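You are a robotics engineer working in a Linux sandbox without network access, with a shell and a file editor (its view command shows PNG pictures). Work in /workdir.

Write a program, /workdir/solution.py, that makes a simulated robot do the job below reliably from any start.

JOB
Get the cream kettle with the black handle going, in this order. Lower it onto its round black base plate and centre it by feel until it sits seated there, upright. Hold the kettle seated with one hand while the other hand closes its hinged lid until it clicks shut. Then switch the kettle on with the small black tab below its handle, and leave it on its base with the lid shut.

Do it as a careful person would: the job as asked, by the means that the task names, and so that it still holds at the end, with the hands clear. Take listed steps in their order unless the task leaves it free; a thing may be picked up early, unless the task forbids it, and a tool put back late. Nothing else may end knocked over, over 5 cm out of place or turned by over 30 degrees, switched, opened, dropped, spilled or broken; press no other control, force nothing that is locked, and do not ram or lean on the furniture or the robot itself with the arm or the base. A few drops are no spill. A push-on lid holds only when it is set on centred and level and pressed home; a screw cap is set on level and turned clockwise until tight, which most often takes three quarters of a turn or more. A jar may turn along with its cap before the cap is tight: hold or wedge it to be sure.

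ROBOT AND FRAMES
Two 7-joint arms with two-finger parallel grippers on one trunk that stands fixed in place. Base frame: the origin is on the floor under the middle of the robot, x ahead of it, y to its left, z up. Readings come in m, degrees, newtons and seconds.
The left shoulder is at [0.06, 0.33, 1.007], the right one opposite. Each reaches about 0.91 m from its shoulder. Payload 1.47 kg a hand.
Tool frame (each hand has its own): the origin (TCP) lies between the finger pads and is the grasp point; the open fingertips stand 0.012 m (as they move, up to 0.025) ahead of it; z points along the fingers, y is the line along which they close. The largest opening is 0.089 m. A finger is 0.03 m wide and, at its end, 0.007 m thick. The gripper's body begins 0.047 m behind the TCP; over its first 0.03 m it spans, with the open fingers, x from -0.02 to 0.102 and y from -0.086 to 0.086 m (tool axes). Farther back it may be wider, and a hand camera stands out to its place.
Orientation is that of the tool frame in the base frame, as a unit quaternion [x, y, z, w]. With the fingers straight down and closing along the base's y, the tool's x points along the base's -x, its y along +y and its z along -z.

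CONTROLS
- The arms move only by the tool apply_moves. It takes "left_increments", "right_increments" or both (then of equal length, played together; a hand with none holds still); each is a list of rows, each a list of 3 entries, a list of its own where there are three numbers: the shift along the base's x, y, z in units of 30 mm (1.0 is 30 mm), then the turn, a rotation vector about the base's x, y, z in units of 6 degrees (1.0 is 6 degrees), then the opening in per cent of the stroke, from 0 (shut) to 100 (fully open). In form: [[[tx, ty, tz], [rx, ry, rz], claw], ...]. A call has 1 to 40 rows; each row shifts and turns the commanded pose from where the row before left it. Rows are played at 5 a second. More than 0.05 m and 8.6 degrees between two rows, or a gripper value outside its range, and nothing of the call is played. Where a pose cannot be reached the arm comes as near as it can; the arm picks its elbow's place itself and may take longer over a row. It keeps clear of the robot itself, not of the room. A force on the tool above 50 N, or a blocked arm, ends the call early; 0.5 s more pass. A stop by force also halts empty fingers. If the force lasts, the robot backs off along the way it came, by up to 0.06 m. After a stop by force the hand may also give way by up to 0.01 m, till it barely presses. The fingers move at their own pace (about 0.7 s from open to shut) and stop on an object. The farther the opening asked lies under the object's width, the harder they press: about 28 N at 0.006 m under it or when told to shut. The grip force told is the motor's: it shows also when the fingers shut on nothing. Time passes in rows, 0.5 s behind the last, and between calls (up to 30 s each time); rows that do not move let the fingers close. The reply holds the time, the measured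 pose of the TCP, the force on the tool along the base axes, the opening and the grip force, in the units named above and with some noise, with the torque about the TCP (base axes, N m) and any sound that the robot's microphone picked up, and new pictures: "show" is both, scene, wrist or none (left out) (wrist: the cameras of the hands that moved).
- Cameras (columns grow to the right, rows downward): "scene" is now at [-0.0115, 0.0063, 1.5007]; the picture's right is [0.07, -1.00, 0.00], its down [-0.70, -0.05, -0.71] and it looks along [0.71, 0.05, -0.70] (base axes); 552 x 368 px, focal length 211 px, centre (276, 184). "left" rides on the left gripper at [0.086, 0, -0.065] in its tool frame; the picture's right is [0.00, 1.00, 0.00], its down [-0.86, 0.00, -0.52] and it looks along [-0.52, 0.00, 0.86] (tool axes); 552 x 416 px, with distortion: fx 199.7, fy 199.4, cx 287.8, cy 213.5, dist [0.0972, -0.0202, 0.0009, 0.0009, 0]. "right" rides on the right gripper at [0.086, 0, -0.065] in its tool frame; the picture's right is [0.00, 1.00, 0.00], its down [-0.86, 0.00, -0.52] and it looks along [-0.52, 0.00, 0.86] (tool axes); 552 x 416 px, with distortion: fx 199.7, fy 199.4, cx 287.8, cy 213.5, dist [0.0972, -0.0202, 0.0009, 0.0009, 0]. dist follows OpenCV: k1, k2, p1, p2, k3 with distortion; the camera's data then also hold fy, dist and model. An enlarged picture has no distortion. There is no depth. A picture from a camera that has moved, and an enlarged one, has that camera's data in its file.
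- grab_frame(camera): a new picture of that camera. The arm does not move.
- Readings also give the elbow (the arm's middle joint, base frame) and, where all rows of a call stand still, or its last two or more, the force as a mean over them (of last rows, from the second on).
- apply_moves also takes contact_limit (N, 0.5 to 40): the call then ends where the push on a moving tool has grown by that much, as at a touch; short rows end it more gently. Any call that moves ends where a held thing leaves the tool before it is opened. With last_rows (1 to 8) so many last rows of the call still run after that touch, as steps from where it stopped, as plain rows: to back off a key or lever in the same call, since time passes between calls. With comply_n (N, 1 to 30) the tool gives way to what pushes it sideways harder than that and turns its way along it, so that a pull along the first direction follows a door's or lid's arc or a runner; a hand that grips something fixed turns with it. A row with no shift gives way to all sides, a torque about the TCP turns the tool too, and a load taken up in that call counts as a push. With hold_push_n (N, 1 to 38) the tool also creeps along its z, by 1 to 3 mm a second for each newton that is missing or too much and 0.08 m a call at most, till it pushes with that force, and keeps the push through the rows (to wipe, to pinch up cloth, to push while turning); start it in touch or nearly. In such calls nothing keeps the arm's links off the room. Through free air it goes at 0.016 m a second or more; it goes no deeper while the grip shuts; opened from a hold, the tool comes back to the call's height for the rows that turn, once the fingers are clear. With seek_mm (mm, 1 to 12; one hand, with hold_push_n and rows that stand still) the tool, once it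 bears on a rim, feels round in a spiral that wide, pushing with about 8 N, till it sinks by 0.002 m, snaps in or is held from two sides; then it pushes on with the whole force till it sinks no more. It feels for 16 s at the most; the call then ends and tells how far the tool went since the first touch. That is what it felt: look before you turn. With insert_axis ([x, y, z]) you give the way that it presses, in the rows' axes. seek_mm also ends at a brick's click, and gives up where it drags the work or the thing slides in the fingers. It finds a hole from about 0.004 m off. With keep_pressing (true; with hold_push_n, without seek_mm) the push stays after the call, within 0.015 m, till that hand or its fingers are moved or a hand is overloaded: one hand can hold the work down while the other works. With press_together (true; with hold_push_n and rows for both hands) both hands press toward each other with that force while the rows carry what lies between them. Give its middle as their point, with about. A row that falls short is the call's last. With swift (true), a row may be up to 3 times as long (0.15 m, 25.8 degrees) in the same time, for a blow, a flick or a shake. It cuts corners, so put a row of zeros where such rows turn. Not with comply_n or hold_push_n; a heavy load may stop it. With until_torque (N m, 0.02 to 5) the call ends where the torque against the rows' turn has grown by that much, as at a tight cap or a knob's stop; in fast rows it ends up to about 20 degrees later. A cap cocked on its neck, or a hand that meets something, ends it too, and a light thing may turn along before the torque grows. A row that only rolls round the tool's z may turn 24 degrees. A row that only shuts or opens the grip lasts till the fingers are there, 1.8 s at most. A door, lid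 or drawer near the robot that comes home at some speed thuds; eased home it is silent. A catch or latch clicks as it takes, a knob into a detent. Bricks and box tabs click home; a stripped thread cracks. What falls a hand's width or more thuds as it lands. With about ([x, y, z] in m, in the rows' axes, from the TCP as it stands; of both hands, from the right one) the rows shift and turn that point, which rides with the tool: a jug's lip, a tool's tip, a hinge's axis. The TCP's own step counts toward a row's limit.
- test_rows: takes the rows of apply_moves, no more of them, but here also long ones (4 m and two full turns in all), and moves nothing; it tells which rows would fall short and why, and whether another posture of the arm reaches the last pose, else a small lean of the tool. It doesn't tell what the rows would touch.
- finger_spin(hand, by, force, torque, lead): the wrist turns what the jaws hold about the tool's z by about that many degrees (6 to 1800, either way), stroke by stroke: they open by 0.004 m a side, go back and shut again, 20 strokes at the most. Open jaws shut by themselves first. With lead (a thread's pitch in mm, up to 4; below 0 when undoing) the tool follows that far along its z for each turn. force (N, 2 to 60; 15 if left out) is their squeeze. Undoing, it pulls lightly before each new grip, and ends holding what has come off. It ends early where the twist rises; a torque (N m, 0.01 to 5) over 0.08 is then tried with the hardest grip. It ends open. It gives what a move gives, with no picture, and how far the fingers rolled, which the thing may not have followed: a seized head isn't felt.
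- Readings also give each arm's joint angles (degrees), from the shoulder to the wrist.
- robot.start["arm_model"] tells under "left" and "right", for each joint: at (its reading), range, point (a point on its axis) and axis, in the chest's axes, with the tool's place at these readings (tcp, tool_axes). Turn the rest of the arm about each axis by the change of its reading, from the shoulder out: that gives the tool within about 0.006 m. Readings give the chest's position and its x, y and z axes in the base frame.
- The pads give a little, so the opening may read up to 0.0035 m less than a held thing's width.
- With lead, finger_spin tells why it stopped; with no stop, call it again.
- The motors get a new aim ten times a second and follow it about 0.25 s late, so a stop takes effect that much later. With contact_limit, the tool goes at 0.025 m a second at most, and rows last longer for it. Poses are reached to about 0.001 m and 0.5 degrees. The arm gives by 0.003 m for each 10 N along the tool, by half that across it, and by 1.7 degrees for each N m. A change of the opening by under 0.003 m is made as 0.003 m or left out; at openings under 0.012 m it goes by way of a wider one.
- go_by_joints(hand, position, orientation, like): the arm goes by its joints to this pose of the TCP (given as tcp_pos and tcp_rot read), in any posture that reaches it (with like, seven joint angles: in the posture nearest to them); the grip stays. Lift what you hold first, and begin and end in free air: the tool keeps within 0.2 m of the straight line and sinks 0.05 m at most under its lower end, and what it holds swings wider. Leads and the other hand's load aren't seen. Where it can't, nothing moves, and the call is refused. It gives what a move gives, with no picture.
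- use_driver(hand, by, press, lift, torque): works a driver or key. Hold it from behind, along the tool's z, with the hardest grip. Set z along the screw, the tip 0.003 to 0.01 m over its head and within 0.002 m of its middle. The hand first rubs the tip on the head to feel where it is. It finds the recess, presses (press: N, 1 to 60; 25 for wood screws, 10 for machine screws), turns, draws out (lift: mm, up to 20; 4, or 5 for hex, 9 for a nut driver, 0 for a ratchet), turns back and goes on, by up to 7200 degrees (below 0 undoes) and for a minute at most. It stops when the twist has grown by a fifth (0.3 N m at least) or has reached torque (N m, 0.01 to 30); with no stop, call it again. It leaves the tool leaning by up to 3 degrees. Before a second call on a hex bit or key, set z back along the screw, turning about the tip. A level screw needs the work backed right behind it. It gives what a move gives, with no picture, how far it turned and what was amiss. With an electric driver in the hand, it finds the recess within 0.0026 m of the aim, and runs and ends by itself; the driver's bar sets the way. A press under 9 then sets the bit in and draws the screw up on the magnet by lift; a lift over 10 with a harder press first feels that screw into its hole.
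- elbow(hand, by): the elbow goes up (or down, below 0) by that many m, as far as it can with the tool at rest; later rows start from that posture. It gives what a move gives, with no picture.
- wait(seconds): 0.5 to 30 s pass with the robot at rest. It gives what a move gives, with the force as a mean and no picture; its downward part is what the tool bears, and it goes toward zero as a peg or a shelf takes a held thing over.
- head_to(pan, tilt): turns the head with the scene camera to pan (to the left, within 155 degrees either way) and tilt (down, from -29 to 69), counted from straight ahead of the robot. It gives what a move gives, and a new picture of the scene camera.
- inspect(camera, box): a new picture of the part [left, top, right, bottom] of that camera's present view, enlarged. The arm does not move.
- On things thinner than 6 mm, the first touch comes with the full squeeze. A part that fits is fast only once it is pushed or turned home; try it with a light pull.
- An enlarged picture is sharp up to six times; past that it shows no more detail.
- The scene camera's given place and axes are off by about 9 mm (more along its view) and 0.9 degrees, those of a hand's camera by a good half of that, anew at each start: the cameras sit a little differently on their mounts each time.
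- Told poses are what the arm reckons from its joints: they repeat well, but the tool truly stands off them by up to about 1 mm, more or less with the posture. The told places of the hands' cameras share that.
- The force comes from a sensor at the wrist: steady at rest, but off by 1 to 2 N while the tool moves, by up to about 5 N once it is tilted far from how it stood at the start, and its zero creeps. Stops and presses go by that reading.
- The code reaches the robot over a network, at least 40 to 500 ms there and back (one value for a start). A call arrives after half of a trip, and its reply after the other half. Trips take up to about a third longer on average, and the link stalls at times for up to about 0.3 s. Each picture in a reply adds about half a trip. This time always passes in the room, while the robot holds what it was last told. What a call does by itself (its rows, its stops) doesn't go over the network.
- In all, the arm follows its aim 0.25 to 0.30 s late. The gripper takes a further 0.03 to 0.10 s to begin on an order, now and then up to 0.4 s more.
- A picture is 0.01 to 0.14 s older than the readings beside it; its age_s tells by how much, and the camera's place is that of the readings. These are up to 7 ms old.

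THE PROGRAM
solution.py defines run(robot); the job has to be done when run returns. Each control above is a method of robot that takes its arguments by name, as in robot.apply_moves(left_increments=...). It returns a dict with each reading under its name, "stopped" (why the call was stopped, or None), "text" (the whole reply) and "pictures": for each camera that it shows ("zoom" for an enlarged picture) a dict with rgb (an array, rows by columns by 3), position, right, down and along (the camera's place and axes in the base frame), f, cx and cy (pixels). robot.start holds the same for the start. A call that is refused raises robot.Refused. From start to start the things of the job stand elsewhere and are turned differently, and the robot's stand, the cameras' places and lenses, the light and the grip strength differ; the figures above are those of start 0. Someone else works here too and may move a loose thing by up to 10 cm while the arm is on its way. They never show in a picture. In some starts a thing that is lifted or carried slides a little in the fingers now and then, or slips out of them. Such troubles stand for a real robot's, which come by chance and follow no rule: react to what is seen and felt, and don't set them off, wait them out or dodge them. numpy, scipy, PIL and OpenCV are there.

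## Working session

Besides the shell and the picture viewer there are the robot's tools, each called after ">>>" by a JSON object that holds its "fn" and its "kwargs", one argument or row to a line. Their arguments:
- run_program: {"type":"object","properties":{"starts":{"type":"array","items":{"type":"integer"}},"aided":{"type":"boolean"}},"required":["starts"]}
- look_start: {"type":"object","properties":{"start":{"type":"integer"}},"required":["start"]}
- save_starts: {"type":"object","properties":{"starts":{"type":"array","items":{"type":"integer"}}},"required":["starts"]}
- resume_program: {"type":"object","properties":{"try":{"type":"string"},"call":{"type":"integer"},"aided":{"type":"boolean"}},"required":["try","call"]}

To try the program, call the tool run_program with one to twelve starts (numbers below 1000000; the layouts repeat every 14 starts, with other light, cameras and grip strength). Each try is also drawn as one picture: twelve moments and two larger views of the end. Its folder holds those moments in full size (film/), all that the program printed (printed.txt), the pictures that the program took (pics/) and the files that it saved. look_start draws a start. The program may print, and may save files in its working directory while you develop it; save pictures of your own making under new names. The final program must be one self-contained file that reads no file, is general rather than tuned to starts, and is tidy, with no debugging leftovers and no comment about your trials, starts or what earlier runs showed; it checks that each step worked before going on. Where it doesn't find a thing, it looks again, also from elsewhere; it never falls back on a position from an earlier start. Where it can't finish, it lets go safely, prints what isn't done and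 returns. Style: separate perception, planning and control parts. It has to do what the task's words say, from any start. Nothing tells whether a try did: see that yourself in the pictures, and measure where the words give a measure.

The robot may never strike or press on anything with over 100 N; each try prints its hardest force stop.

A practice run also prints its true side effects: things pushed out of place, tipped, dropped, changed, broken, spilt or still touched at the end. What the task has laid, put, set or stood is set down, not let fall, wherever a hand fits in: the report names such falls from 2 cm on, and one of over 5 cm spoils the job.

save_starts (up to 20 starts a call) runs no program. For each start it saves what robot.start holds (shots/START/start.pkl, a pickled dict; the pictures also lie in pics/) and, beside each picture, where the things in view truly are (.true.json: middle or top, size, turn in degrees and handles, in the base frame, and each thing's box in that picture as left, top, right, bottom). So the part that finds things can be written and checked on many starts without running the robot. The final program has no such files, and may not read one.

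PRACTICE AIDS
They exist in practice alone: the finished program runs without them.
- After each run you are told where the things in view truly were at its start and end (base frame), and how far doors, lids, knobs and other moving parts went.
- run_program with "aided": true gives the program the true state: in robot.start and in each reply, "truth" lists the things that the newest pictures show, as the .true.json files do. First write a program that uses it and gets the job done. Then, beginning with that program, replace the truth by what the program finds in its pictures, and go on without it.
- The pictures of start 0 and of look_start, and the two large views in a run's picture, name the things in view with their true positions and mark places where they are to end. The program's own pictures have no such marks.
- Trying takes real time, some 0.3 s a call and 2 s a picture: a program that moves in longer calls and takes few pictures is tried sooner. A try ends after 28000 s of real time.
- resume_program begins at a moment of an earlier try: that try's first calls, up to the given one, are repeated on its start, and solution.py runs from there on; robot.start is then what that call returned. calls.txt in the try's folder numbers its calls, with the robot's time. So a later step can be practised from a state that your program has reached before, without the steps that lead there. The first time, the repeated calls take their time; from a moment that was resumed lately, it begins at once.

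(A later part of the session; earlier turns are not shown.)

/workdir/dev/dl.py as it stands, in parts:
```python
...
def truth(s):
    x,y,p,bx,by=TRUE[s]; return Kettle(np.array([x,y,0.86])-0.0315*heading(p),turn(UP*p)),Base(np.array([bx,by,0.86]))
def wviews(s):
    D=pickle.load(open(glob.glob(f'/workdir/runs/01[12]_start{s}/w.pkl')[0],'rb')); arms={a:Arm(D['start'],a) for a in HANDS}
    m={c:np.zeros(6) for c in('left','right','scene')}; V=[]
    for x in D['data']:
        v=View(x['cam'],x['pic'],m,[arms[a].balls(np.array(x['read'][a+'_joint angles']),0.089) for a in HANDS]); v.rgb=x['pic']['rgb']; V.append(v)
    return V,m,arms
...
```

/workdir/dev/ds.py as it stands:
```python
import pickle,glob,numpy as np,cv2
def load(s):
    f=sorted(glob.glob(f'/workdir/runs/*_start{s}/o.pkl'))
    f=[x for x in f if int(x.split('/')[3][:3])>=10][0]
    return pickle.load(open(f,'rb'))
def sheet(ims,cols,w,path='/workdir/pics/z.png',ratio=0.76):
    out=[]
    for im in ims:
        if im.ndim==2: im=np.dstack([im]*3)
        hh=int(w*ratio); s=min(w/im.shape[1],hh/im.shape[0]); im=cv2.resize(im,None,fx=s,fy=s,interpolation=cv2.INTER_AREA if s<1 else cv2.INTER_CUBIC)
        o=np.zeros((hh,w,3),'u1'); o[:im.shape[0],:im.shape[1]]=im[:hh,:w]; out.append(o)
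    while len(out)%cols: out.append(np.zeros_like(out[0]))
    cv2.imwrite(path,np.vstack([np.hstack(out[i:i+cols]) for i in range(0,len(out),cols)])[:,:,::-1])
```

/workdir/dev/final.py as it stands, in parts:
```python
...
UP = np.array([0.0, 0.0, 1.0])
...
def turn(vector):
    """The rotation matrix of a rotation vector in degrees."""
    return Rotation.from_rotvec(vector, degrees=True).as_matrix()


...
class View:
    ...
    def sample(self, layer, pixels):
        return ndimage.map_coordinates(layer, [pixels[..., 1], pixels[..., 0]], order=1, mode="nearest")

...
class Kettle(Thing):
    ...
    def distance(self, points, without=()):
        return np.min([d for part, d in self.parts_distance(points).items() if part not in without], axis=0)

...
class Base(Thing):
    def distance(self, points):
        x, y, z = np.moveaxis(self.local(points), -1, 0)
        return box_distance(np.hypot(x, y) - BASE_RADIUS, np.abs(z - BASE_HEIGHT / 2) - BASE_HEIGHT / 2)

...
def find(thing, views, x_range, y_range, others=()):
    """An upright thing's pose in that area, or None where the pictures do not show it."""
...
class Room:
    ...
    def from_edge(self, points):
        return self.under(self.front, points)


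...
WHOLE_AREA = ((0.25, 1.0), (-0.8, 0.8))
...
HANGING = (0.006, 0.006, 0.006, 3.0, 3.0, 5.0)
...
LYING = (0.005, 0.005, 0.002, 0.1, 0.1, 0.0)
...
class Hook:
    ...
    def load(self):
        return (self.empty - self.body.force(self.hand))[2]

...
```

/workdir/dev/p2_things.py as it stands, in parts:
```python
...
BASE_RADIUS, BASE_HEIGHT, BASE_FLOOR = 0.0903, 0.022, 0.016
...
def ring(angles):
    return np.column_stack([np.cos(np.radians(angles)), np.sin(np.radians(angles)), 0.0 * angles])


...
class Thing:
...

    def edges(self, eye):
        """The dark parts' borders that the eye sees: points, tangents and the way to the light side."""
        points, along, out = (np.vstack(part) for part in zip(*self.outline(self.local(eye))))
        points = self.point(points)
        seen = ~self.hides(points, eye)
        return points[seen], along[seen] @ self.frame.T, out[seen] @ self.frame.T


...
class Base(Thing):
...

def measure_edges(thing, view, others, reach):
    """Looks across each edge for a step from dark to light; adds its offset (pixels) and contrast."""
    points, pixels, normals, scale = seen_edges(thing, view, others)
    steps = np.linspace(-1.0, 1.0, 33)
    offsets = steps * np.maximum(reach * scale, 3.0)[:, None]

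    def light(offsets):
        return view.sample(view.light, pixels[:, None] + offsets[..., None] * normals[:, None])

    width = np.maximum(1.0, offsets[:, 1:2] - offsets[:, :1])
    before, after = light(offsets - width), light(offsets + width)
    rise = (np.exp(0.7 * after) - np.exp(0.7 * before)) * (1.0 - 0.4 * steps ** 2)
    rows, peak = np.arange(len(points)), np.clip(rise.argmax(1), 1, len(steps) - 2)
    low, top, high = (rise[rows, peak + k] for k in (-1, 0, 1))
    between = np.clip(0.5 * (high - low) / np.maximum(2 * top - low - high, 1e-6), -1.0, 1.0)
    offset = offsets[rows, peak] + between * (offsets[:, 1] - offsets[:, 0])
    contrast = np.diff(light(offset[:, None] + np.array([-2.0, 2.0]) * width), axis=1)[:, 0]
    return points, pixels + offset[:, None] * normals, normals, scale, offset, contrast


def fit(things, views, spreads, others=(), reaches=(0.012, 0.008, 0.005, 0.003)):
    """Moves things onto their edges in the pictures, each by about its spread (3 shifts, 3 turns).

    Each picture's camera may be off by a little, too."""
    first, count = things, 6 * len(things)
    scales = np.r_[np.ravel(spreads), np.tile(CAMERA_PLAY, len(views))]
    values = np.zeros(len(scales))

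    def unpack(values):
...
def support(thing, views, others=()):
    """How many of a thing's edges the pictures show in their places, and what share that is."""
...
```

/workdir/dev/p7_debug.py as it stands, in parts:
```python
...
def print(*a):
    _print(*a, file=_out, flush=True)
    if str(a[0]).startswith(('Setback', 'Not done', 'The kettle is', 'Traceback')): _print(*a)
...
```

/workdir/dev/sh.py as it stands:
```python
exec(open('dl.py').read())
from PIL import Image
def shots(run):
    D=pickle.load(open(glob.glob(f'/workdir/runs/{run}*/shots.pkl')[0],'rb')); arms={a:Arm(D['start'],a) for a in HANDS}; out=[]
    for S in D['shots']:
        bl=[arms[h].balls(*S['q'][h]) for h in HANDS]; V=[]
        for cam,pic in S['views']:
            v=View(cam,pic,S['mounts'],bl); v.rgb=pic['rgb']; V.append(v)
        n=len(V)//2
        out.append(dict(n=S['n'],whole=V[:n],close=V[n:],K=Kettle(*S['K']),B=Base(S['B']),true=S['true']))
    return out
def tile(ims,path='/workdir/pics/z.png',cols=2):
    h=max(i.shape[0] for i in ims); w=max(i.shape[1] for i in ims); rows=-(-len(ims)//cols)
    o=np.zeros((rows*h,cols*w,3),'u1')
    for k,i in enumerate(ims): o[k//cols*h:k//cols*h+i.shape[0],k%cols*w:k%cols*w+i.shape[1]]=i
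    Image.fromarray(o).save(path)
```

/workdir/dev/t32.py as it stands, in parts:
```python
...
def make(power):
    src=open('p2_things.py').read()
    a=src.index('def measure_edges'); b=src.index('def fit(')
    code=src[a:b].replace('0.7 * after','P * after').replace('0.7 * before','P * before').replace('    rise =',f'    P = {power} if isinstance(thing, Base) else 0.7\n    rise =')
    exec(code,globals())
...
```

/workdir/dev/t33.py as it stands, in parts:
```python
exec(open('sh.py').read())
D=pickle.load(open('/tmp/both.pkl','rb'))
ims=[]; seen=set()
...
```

View /workdir/pics/z.png

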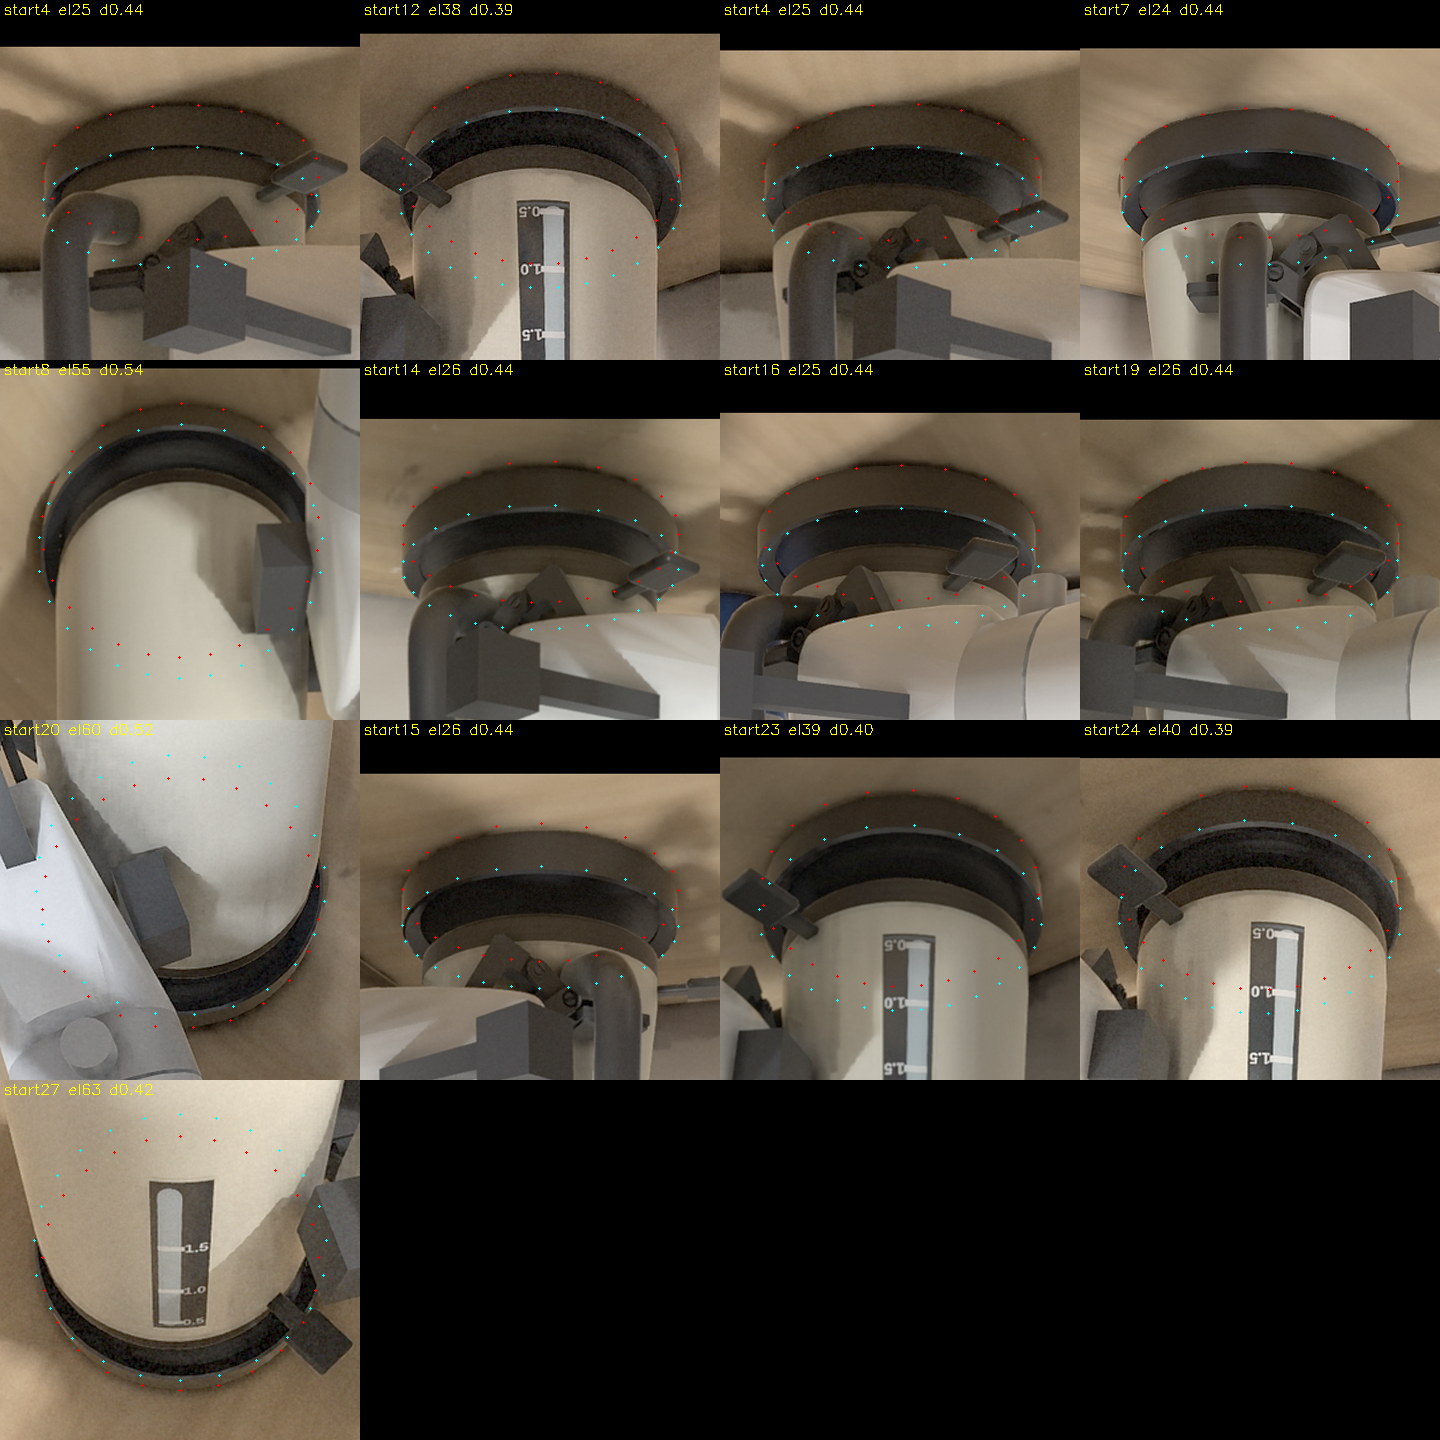

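```bash
cd /workdir/dev; cat > t34.py <<'E'
exec(open('sh.py').read())
D=pickle.load(open('/tmp/both.pkl','rb'))
np.set_printoptions(precision=1)
src=open('p2_things.py').read()
a=src.index('def measure_edges'); b=src.index('def fit(')
code=src[a:b].replace('view.sample(view.light,','view.sample(LAYER(thing,view),')
exec(code)
old=Base.outline
def top(R,H):
    def outline(self,eye):
        out = ring(np.arange(0.0, 360.0, 5.0))
        yield out * R + UP * H, np.cross(UP, out), out
    return outline
res={}
for name,ol,wl,ww in (('old',old,1,0),('w1.5',top(BASE_RADIUS,0.022),0,1.5),('w2 l.2',top(BASE_RADIUS,0.022),0.2,2),('w1.5 l.4',top(BASE_RADIUS,0.022),0.4,1.5),('l',top(BASE_RADIUS,0.022),1,0)):
    Base.outline=ol
    def LAYER(t,v,wl=wl,ww=ww):
        if not isinstance(t,Base): return v.light
        if getattr(v,'key',None)!=(wl,ww): v.key=(wl,ww); v.mix=wl*v.light+ww*v.warmth
        return v.mix
    E=[]; rng=np.random.default_rng(0)
    for run,s in D:
        ax,yaw,tilt,bb=s['true']
        for v in s['close']: LAYER(Base(bb),v)
        B0=Base(bb+np.r_[rng.normal(0,0.003,2),-0.001])
        (K,B),sv=fit([s['K'],B0],s['close'],[HANGING,LYING])
        e=1000*((K.place-B.place)-(ax-bb)); E.append([*e,*support(B,sv,[K])])
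    res[name]=np.array(E)
np.set_printoptions(formatter={'float':lambda x:f'{x:4.1f}'})
for i,(run,s) in enumerate(D): print(run[9:],s['n'],*[res[p][i] for p in res])
for p in res: print(p,np.sqrt((res[p][:,:2]**2).sum(1).mean()),np.linalg.norm(res[p][:,:2],axis=1).max(),res[p].mean(0))
E
time python t34.py
```

```text
4 63 [ 0.3 -0.8  0.3 34.0  0.8] [-0.1 -1.9  0.0 23.0  0.5] [-0.2 -2.2  0.1 35.0  0.8] [-0.2 -2.4 -0.1 35.0  0.8] [ 0.3 -3.4 -0.1 37.0  0.9]
4 82 [-1.0  2.9  0.8 25.0  0.7] [-2.1  0.9  0.6 26.0  0.9] [-2.0  0.7  0.8 27.0  0.9] [-2.6  0.6  0.1 24.0  0.8] [-0.7 -1.6 -0.1 24.0  0.9]
4 88 [ 0.5  2.5  0.8 32.0  0.8] [ 0.4  1.6  0.3 35.0  0.9] [ 0.4  1.8  0.2 36.0  0.9] [-0.5  0.6 -0.9 34.0  0.8] [ 0.5 -1.6 -0.4 35.0  0.9]
12 76 [-0.8 -3.0 -0.6 31.0  0.7] [-0.4 -2.8 -1.0 32.0  0.8] [-0.5 -2.4 -0.6 37.0  0.9] [-1.2 -1.6 -1.6 37.0  0.9] [-2.3 -1.1 -1.7 36.0  0.8]
12 95 [ 0.8 -0.7 -0.2 34.0  0.7] [ 0.6 -0.7 -0.6 35.0  0.7] [ 0.1 -0.7 -0.3 41.0  0.9] [-1.5  1.8 -1.0 38.0  0.8] [-1.8  1.7 -0.7 39.0  0.8]
12 107 [-0.2 -1.2 -0.2 33.0  0.7] [ 0.1 -1.2 -0.8 37.0  0.8] [-0.3 -1.0 -0.2 40.0  0.9] [-1.4  0.2 -0.9 40.0  0.9] [-2.7  1.3 -0.6 39.0  0.8]
12 125 [ 1.7 -0.3 -0.9 37.0  0.8] [ 1.6 -0.0 -1.2 35.0  0.8] [ 1.5 -0.0 -1.0 39.0  0.9] [ 1.1  0.3 -1.2 33.0  0.8] [ 0.4  1.4 -2.8 38.0  0.8]
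12 131 [ 0.4 -0.4 -0.4 55.0  0.8] [ 1.2  0.1 -0.7 43.0  0.7] [ 1.1 -0.1 -0.8 54.0  0.9] [-0.5  1.5 -2.0 44.0  0.7] [-0.6  1.5 -2.4 51.0  0.8]
4 77 [ 0.1  2.3 -0.2 28.0  0.7] [-0.4  1.3 -0.4 36.0  0.9] [-0.5  1.4 -0.4 36.0  0.9] [-0.3  1.1 -0.4 36.0  0.9] [ 0.1  0.3 -0.7 23.0  0.6]
4 92 [-0.5  0.3  1.3 28.0  0.7] [-0.9 -0.6  1.1 31.0  0.8] [-0.8 -0.5  1.0 33.0  0.9] [-0.4 -1.4  0.8 32.0  0.9] [-1.1 -4.6  0.8 32.0  0.9]
4 98 [-0.3  0.1  0.3 53.0  0.8] [-0.6 -0.7  0.8 55.0  0.8] [-0.7 -0.5  0.7 63.0  0.9] [-1.0 -0.7 -0.4 55.0  0.8] [-1.2 -2.9 -0.8 57.0  0.8]
7 73 [-2.7 -2.2  0.9 58.0  0.9] [-1.9 -2.3  1.6 47.0  0.8] [-1.6 -2.2  1.3 56.0  0.9] [-1.8 -2.1  1.4 52.0  0.9] [-3.9 -2.4 -0.1 56.0  0.9]
7 89 [-2.5 -1.1  1.1 50.0  0.9] [-3.1 -2.2  2.3 30.0  0.7] [-3.3 -2.3  2.5 40.0  0.9] [-3.0 -2.6  0.9 40.0  0.9] [-3.9 -2.0  0.3 42.0  0.9]
7 95 [-2.1 -1.1  0.1 71.0  0.9] [-0.8 -0.9  0.5 46.0  0.6] [-1.1 -1.3  0.8 65.0  0.8] [-1.3 -1.3 -0.6 69.0  0.8] [-2.9 -1.4 -1.1 77.0  0.9]
8 73 [ 4.1  1.5  0.5 23.0  0.7] [ 1.3  1.2  0.6 29.0  1.0] [ 1.5  0.9  0.5 29.0  1.0] [ 1.4  0.7  0.4 28.0  0.9] [ 1.2 -1.2  0.2 28.0  0.9]
8 89 [ 4.0  0.5 -0.8 27.0  0.9] [ 1.1  0.5 -0.8 30.0  1.0] [ 1.1  0.3 -0.9 30.0  1.0] [ 1.1 -0.0 -1.0 30.0  1.0] [ 1.6 -2.6 -0.9 28.0  0.9]
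8 95 [ 1.2  1.9 -1.0 56.0  0.7] [ 0.5  0.4 -0.2 62.0  0.8] [ 0.4  0.5  0.0 71.0  1.0] [ 0.5  0.4 -0.9 69.0  0.9] [-0.9 -1.1 -1.8 62.0  0.8]
14 153 [-0.9 -0.0  2.8 46.0  0.8] [-1.3 -0.6  2.9 46.0  0.9] [-1.4 -0.6  3.0 49.0  0.9] [-1.5 -0.6  2.8 43.0  0.8] [-2.9 -0.7  1.4 40.0  0.8]
14 170 [-0.8 -0.1  0.5 43.0  0.8] [-2.2 -0.1  0.7 36.0  0.8] [-2.2 -0.3  0.8 40.0  0.9] [-4.0 -0.9 -0.8 34.0  0.8] [-4.5 -0.8 -0.7 38.0  0.9]
14 181 [-4.7 -1.2  3.9 46.0  0.8] [-5.0 -1.9  3.9 42.0  0.8] [-4.9 -1.3  3.6 47.0  0.9] [-5.5 -1.7  3.8 41.0  0.8] [-7.3 -1.7  2.5 39.0  0.8]
14 198 [-0.2 -1.4  0.5 42.0  0.8] [-1.7 -2.2  1.4 34.0  0.8] [-2.1 -1.7  1.5 39.0  0.9] [-2.9 -2.1  1.0 35.0  0.8] [-4.0 -1.8  0.0 39.0  0.9]
16 62 [-0.5  2.0  1.7 27.0  0.6] [-1.3  2.1  1.1 40.0  1.0] [-1.1  2.3  0.9 40.0  1.0] [-1.6  2.0  1.0 40.0  1.0] [-3.0 -0.6  0.6 27.0  0.7]
16 78 [ 1.2  1.6  0.1 23.0  0.7] [ 0.8  0.5 -0.5 23.0  0.9] [ 0.8  0.6 -0.6 24.0  0.9] [ 0.3  0.3 -0.6 22.0  0.9] [-0.1 -2.7 -0.9 23.0  1.0]
19 163 [-2.8 -0.4  2.0 30.0  0.7] [-3.2  0.8  2.0 40.0  1.0] [-2.3  1.4  1.4 40.0  1.0] [-2.9  0.8  1.6 37.0  0.9] [-5.7 -1.7  1.3 29.0  0.8]
19 181 [-0.9 -3.7  2.0 26.0  0.8] [-1.8 -2.8  2.2 18.0  0.7] [-1.9 -2.6  2.0 23.0  0.9] [-3.4 -4.6  1.5 21.0  0.9] [-3.8 -5.3  1.5 21.0  0.9]
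19 192 [ 0.4  0.5 -0.0 32.0  0.8] [ 0.4  1.9  0.1 37.0  1.0] [ 0.6  1.9 -0.2 38.0  1.0] [ 0.4  1.7 -0.1 36.0  0.9] [-1.8 -0.5 -0.8 26.0  0.7]
19 210 [ 1.3 -3.4  0.9 25.0  0.7] [ 0.6 -2.4  1.0 19.0  0.8] [ 0.4 -2.1  0.8 22.0  0.9] [ 0.1 -2.8  0.9 20.0  0.8] [-0.7 -4.7  0.2 22.0  0.9]
20 64 [ 3.9 -2.6 -1.0 12.0  0.5] [ 5.3 -0.4 -1.0 21.0  0.8] [ 5.1 -0.4 -0.6 22.0  0.9] [ 5.0 -0.1 -0.9 22.0  0.8] [ 4.0 -0.3 -0.5 21.0  0.8]
20 80 [ 0.4 -4.1 -1.6 18.0  0.9] [ 2.9 -1.0 -1.4 18.0  0.9] [ 3.1 -0.8 -1.4 20.0  1.0] [ 3.3 -0.7 -1.3 20.0  1.0] [ 1.0 -1.3 -1.6 20.0  1.0]
15 193 [ 0.5  0.5  2.0 50.0  0.8] [ 0.3 -0.2  1.9 47.0  0.8] [ 0.5 -0.6  1.7 56.0  1.0] [-0.0  0.5  2.2 51.0  0.9] [-0.3  2.0  1.7 51.0  0.9]
15 207 [-0.1  2.2  1.2 38.0  0.7] [-1.7  3.2  1.8 30.0  0.8] [-2.0  3.4  2.0 37.0  0.9] [-1.8  4.1  1.6 38.0  0.9] [-1.3  4.6  0.8 38.0  1.0]
23 111 [ 1.1  0.1  0.3 31.0  0.7] [ 0.4  0.3  0.3 35.0  0.9] [ 0.2  0.4  0.7 37.0  0.9] [-0.0  0.9  0.1 34.0  0.8] [-1.2  2.4 -0.4 35.0  0.8]
23 127 [ 0.4  0.4  0.7 29.0  0.6] [ 0.2  0.5  0.4 37.0  0.9] [-0.2  1.0  0.9 40.0  0.9] [-1.8  2.9 -0.1 39.0  0.9] [-2.8  3.1  0.4 38.0  0.9]
24 317 [-0.1  1.3 -0.0 41.0  0.7] [-0.1  0.9  0.5 49.0  0.9] [ 0.3  1.0  0.2 52.0  0.9] [ 0.1  1.2  0.1 44.0  0.8] [-1.8  1.6 -1.1 45.0  0.8]
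24 334 [-1.3  0.8  0.8 48.0  0.8] [-1.0 -0.0  0.8 48.0  0.8] [-1.0 -0.3  0.7 54.0  0.9] [-1.5 -0.0  0.5 50.0  0.9] [-3.3  1.3 -0.1 52.0  0.9]
27 80 [-1.9  8.0  0.4 29.0  0.8] [ 2.3  0.9  0.9 27.0  0.8] [ 2.2  0.9  0.9 31.0  0.9] [ 2.2  1.2  0.7 32.0  0.9] [ 1.6  3.7  0.8 32.0  0.9]
27 96 [-3.6  7.4  0.2 28.0  0.8] [ 0.1  0.2  0.5 32.0  0.9] [ 0.2  0.1  0.4 34.0  1.0] [ 0.1  0.7  0.6 33.0  0.9] [ 0.1  3.0  0.6 30.0  0.9]
27 107 [-2.0  7.6  1.5 33.0  0.8] [ 1.0  0.8  2.0 32.0  0.9] [ 1.3  0.8  2.0 32.0  0.9] [ 1.1  1.1  2.2 33.0  0.9] [ 1.0  3.2  2.3 33.0  0.9]
27 124 [-3.1  6.8 -0.9 29.0  0.9] [ 1.0 -0.3 -0.6 28.0  0.9] [ 1.0 -0.3 -0.6 28.0  0.9] [ 1.0  0.3 -0.7 31.0  0.9] [ 0.4  2.5 -0.6 30.0  1.0]
27 135 [-2.5  6.9  0.9 34.0  0.9] [ 1.1 -0.4  1.5 33.0  0.9] [ 1.1 -0.1  1.5 34.0  0.9] [ 1.2  0.2  1.5 35.0  0.9] [ 0.4  2.6  1.9 32.0  0.9]
27 152 [-3.5  7.8 -0.4 30.0  0.8] [ 0.1  0.4  0.2 33.0  0.9] [ 0.0  0.3  0.1 34.0  1.0] [ 0.1  0.6  0.2 34.0  0.9] [-0.3  3.2  0.2 32.0  0.9]
27 194 [ 1.2  1.0  0.1 35.0  0.7] [ 1.1 -0.4 -0.6 35.0  0.7] [ 1.0 -0.6 -0.6 43.0  0.9] [ 0.7  0.1 -0.5 42.0  0.8] [ 0.2  3.0 -0.6 40.0  0.8]
27 209 [ 0.3 -1.0 -0.8 40.0  0.8] [-0.3 -0.8 -0.5 36.0  0.8] [-0.6 -0.5 -0.2 38.0  0.9] [-1.2  1.2 -0.7 39.0  0.9] [-1.3  2.9 -0.4 38.0  0.9]
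old 3.7511068336306943 8.503507750849446 [-0.4  0.9  0.5 35.8  0.8]
w1.5 2.198052890623033 5.334362970450191 [-0.1 -0.2  0.5 35.1  0.8]
w2 l.2 2.1614864696884064 5.115629592883299 [-0.2 -0.1  0.6 39.2  0.9]
w1.5 l.4 2.537671543332594 5.732706329787389 [-0.6  0.0  0.2 37.3  0.9]
l 3.528520697514733 7.499080285494761 [-1.3 -0.1 -0.1 36.6  0.9]
real	0m50.166s
user	0m49.921s
sys	0m0.418s
```

```bash
cd /workdir/dev; python - <<'E'
s=open('p2_things.py').read()
s=s.replace('''        out = ring(np.arange(0.0, 360.0, 5.0))
        near = (out @ eye > BASE_RADIUS)[:, None]
        yield out * BASE_RADIUS + UP * np.where(near, 0.0007, BASE_HEIGHT), np.cross(UP, out), out
''','''        out = ring(np.arange(0.0, 360.0, 5.0))
        yield out * BASE_RADIUS + UP * BASE_HEIGHT, np.cross(UP, out), out

    def layer(self, view):
        """The black top stands out by its colour, both from the wood and from the side that mirrors it."""
        return 2.0 * view.warmth + 0.2 * view.light
''')
s=s.replace('''    def edges(self, eye):
        """The dark''','''    def layer(self, view):
        """The picture in which the thing's edges are looked for."""
        return view.light

    def edges(self, eye):
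        """The dark''')
s=s.replace('''    steps = np.linspace(-1.0, 1.0, 33)
''','''    layer, steps = thing.layer(view), np.linspace(-1.0, 1.0, 33)
''').replace("return view.sample(view.light, pixels[:, None]","return view.sample(layer, pixels[:, None]")
open('p2_things.py','w').write(s)
E
cat t15.py; cat all12.sh; cat t12.py | head -30
```

```text
exec(open('dl.py').read())
for s in map(int,sys.argv[1:]):
    room,K,B,arms,m=pickle.load(open(f'/tmp/room{s}.pkl','rb')); V,m2,_=wviews(s); m2.update(m)
    room=Room(V,room.height,[K,B]); room.field=room.field.astype('f4'); pickle.dump((room,K,B,arms,m),open(f'/tmp/room{s}.pkl','wb'))
export OMP_NUM_THREADS=1 OPENBLAS_NUM_THREADS=1; (python3 t12.py 0 1 2 3 4 5 6 > a.txt 2>&1 &  python3 t12.py 7 8 9 10 11 12 13 > b.txt 2>&1; wait); cat a.txt b.txt
exec(open('dl.py').read())
for s in map(int,sys.argv[1:]):
    room,K,B,arms,m=pickle.load(open(f'/tmp/room{s}.pkl','rb')); t=time.time(); P=Planner(arms,room)
    print(s,'hooks',{k[0][0]+str(k[1]):round(o[0].margin*1000) for k,o in P.hook_options(K,B).items()})
    try:
        for leg in range(5):
            c=P.next_carry(K,B); r=P.route(c.hook.hand,PARK,c.hook.postures[0],0.036,[K,B,P.parked(OTHER[c.hook.hand])])
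            print('   carry',c.hook.hand,round(c.margin*1000),round(K.yaw),'->',round(c.goal.yaw),c.goal.place,c.hook.postures[0].round(),len(r),round(time.time()-t,1)); K=c.goal
            if K.place[2]>room.height+0.01: break
    except Trouble as e: print('   ',e,round(time.time()-t,1))
    print('   seats',' '.join(f"{round(k.kettle.yaw)}:{round(k.margin*1000)}"+''.join(a[0]+str(b) for a,b in k.hooks) for k in P.known_seats))
```

```bash
cd /workdir/dev; cat > t35.py <<'E'
exec(open('sh.py').read())
np.set_printoptions(precision=1)
for s in map(int,sys.argv[1:]):
    room,K,B,arms,m=pickle.load(open(f'/tmp/room{s}.pkl','rb')); V,m2,_=wviews(s); m2.update(m)
    V=V[3:]
    b=find(Base(UP*room.height),V,*WHOLE_AREA,[K]); tb=truth(s)[1]
    print(s,len(V),'old',1000*(B.place-tb.place),'new',b and 1000*(b.place-tb.place),b and support(b,V,[K]))
E
export OMP_NUM_THREADS=1 OPENBLAS_NUM_THREADS=1; (python3 t35.py 0 1 2 3 4 5 6 > a.txt 2>&1 &  python3 t35.py 7 8 9 10 11 12 13 > b.txt 2>&1; wait); cat a.txt b.txt
cat > t36.py <<'E'
exec(open('sh.py').read())
np.set_printoptions(precision=1)
for f in sorted(glob.glob('/workdir/runs/01[3-9]*/shots.pkl')):
    run=f.split('/')[-2]; k=0
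    for s in shots(run+'/../'+run):
        if s['true'] is None: continue
        ax,yaw,tilt,bb=s['true']
        if len(s['close'])==1 and np.linalg.norm(ax-bb)>0.1 and k<3:
            K=Kettle(ax,turn(UP*yaw)); k+=1
            for vs in (s['close'],s['whole']):
                (B,),sv=fit([Base(bb+[.004,-.003,0])],vs,[LYING],[K]); print(run,s['n'],1000*(B.place-bb),np.round(support(B,sv,[K]),2),end=' | ')
            print()
E
python t36.py
```

```text
0 7 old [ 1.4  1.6 -2.5] new [-0.5  1.4 -6.6] (np.int64(295), np.float64(0.6812933025404158))
1 7 old [ 1.8  0.9 -5.2] new [-0.2  3.6 -8.3] (np.int64(378), np.float64(0.8199566160520607))
2 7 old [1.9 0.8 0.3] new [ 0.5  0.8 -4.8] (np.int64(381), np.float64(0.8600451467268623))
3 7 old [0.6 1.1 1.1] new [-0.7  0.7 -2.7] (np.int64(412), np.float64(0.8995633187772926))
4 7 old [ 2.1  1.3 -3.7] new [ 0.1 -0.  -6.5] (np.int64(385), np.float64(0.9600997506234414))
5 7 old [ 3.4  0.8 -0.5] new [ 1.2  0.7 -4.8] (np.int64(378), np.float64(0.84))
6 7 old [ 4.   2.6 -6.3] new [-0.2  3.1 -7.8] (np.int64(344), np.float64(0.884318766066838))
7 7 old [ 3.1  2.1 -2.8] new [-1.2  1.4 -5.6] (np.int64(394), np.float64(0.9633251833740831))
8 7 old [ 2.7  1.6 -3.2] new [ 1.2  2.  -7.5] (np.int64(423), np.float64(0.9296703296703297))
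9 7 old [ 5.9  0.3 -3.3] new [ 5.1 -0.4 -8.4] (np.int64(369), np.float64(0.7901498929336188))
10 7 old [2.8 1.2 0.3] new [ 0.4  0.3 -2.7] (np.int64(417), np.float64(0.9455782312925171))
11 7 old [ 3.3 -0.3 -0.4] new [ 1.8 -0.2 -4.9] (np.int64(464), np.float64(0.9508196721311475))
12 7 old [ 3.   0.6 -4.4] new [  2.8   0.4 -10.1] (np.int64(428), np.float64(0.8716904276985743))
13 7 old [4.5 0.6 1.3] new [ 3.5  0.5 -3.5] (np.int64(445), np.float64(0.9427966101694916))
017_start14 122 [ 2.4 -0.6 -0.3] [34.   0.7] | 017_start14 122 [-0.5 -5.7 -1.1] [31.   0.7] | 
017_start14 124 [ 3.   0.5 -0.1] [34.   0.7] | 017_start14 124 [-0.5 -6.1 -1.1] [33.   0.7] | 
017_start15 83 [-0.5 -0.8 -1. ] [41.  1.] | 017_start15 83 [-2.   2.4 -2.3] [54.   0.8] | 
017_start15 85 [ 2.4 -0.7 -2.1] [70.  1.] | 017_start15 85 [-1.9  1.5 -2.2] [50.   0.7] | 
017_start15 130 [-0.4 -0.9 -1. ] [43.  1.] | 017_start15 130 [-1.3  2.6 -2.2] [52.   0.7] | 
017_start17 70 [ 0.  -0.6 -1. ] [51.  1.] | 017_start17 70 [-1.8 -4.  -1.6] [61.   0.8] | 
017_start17 101 [-0.9  0.4 -1. ] [50.  1.] | 017_start17 101 [-2.2 -3.7 -1.7] [58.   0.8] | 
017_start17 134 [ 0.2 -0.1 -0.8] [49.  1.] | 017_start17 134 [-1.6 -3.4 -1.6] [62.   0.9] | 
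017_start19 130 [ 2.3  1.1 -0.4] [43.  1.] | 017_start19 130 [-2.3  4.6 -1.3] [42.   0.9] | 
017_start19 132 [ 2.9  0.4 -0.2] [46.  1.] | 017_start19 132 [-2.2  5.  -1.3] [43.   0.9] | 
019_start24 46 [ 0.4 -2.  -0.5] [30.  1.] | 019_start24 46 [ 0.3 -5.9 -0.8] [28.  1.] | 
019_start24 48 [ 1.  -1.  -0.4] [31.  1.] | 019_start24 48 [ 0.6 -6.3 -0.8] [29.  1.] | 
019_start24 129 [ 1.  -1.2 -0.4] [30.   0.9] | 019_start24 129 [ 0.7 -5.3 -0.7] [29.   0.9] | 
019_start25 46 [ 0.4 -0.9 -1.3] [65.   0.9] | 019_start25 46 [-3.3 -2.8 -2.2] [62.   0.9] | 
019_start25 48 [ 0.  -1.  -1.4] [64.   0.9] | 019_start25 48 [-3.7 -1.3 -2.2] [59.   0.8] | 
019_start25 50 [ 0.8 -0.8 -1. ] [68.   0.9] | 019_start25 50 [-2.9 -3.1 -1.9] [52.   0.7] | 
019_start27 45 [-0.9 -1.3 -1.7] [34.   0.9] | 019_start27 45 [-1.1 -7.3 -1.5] [23.   0.6] | 
019_start27 47 [-0.2 -0.5 -1.6] [36.   0.9] | 019_start27 47 [-0.7 -6.5 -1.4] [26.   0.6] | 
```

```bash
cd /workdir/dev; cat > t37.py <<'E'
exec(open('dl.py').read())
room,K,B,arms,m=pickle.load(open(f'/tmp/room13.pkl','rb'))
for x in np.arange(0.6,1.1,0.03): print(round(x,2), room.distance(np.array([[x,0.135,1.57],[x,0.135,1.3]])), room.from_edge(np.array([[x,0.135,1.]])))
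E
python t37.py; ls /workdir/runs/019_start27/ /workdir/runs/019_start27/film
```

```text
0.6 [0.12 0.17] [0.31]
0.63 [0.09 0.15] [0.34]
0.66 [0.06 0.14] [0.37]
0.69 [0.04 0.12] [0.4]
0.72 [0.   0.12] [0.43]
0.75 [-0.    0.12] [0.46]
0.78 [-0.    0.12] [0.49]
0.81 [-0.    0.12] [0.52]
0.84 [-0.    0.12] [0.55]
0.87 [-0.    0.12] [0.58]
0.9 [-0.    0.09] [0.61]
0.93 [-0.    0.05] [0.64]
0.96 [-0.    0.03] [0.67]
0.99 [-0. -0.] [0.7]
1.02 [-0. -0.] [0.73]
1.05 [-0. -0.] [0.76]
1.08 [-0. -0.] [0.79]
/workdir/runs/019_start27/:
calls.txt
film
film.png
log.txt
pics
printed.txt
shots.pkl
solution.py

/workdir/runs/019_start27/film:
00_0s.png
01_29s.png
02_89s.png
03_126s.png
04_166s.png
05_204s.png
06_249s.png
07_304s.png
08_368s.png
09_412s.png
10_474s.png
11_512s.png
```

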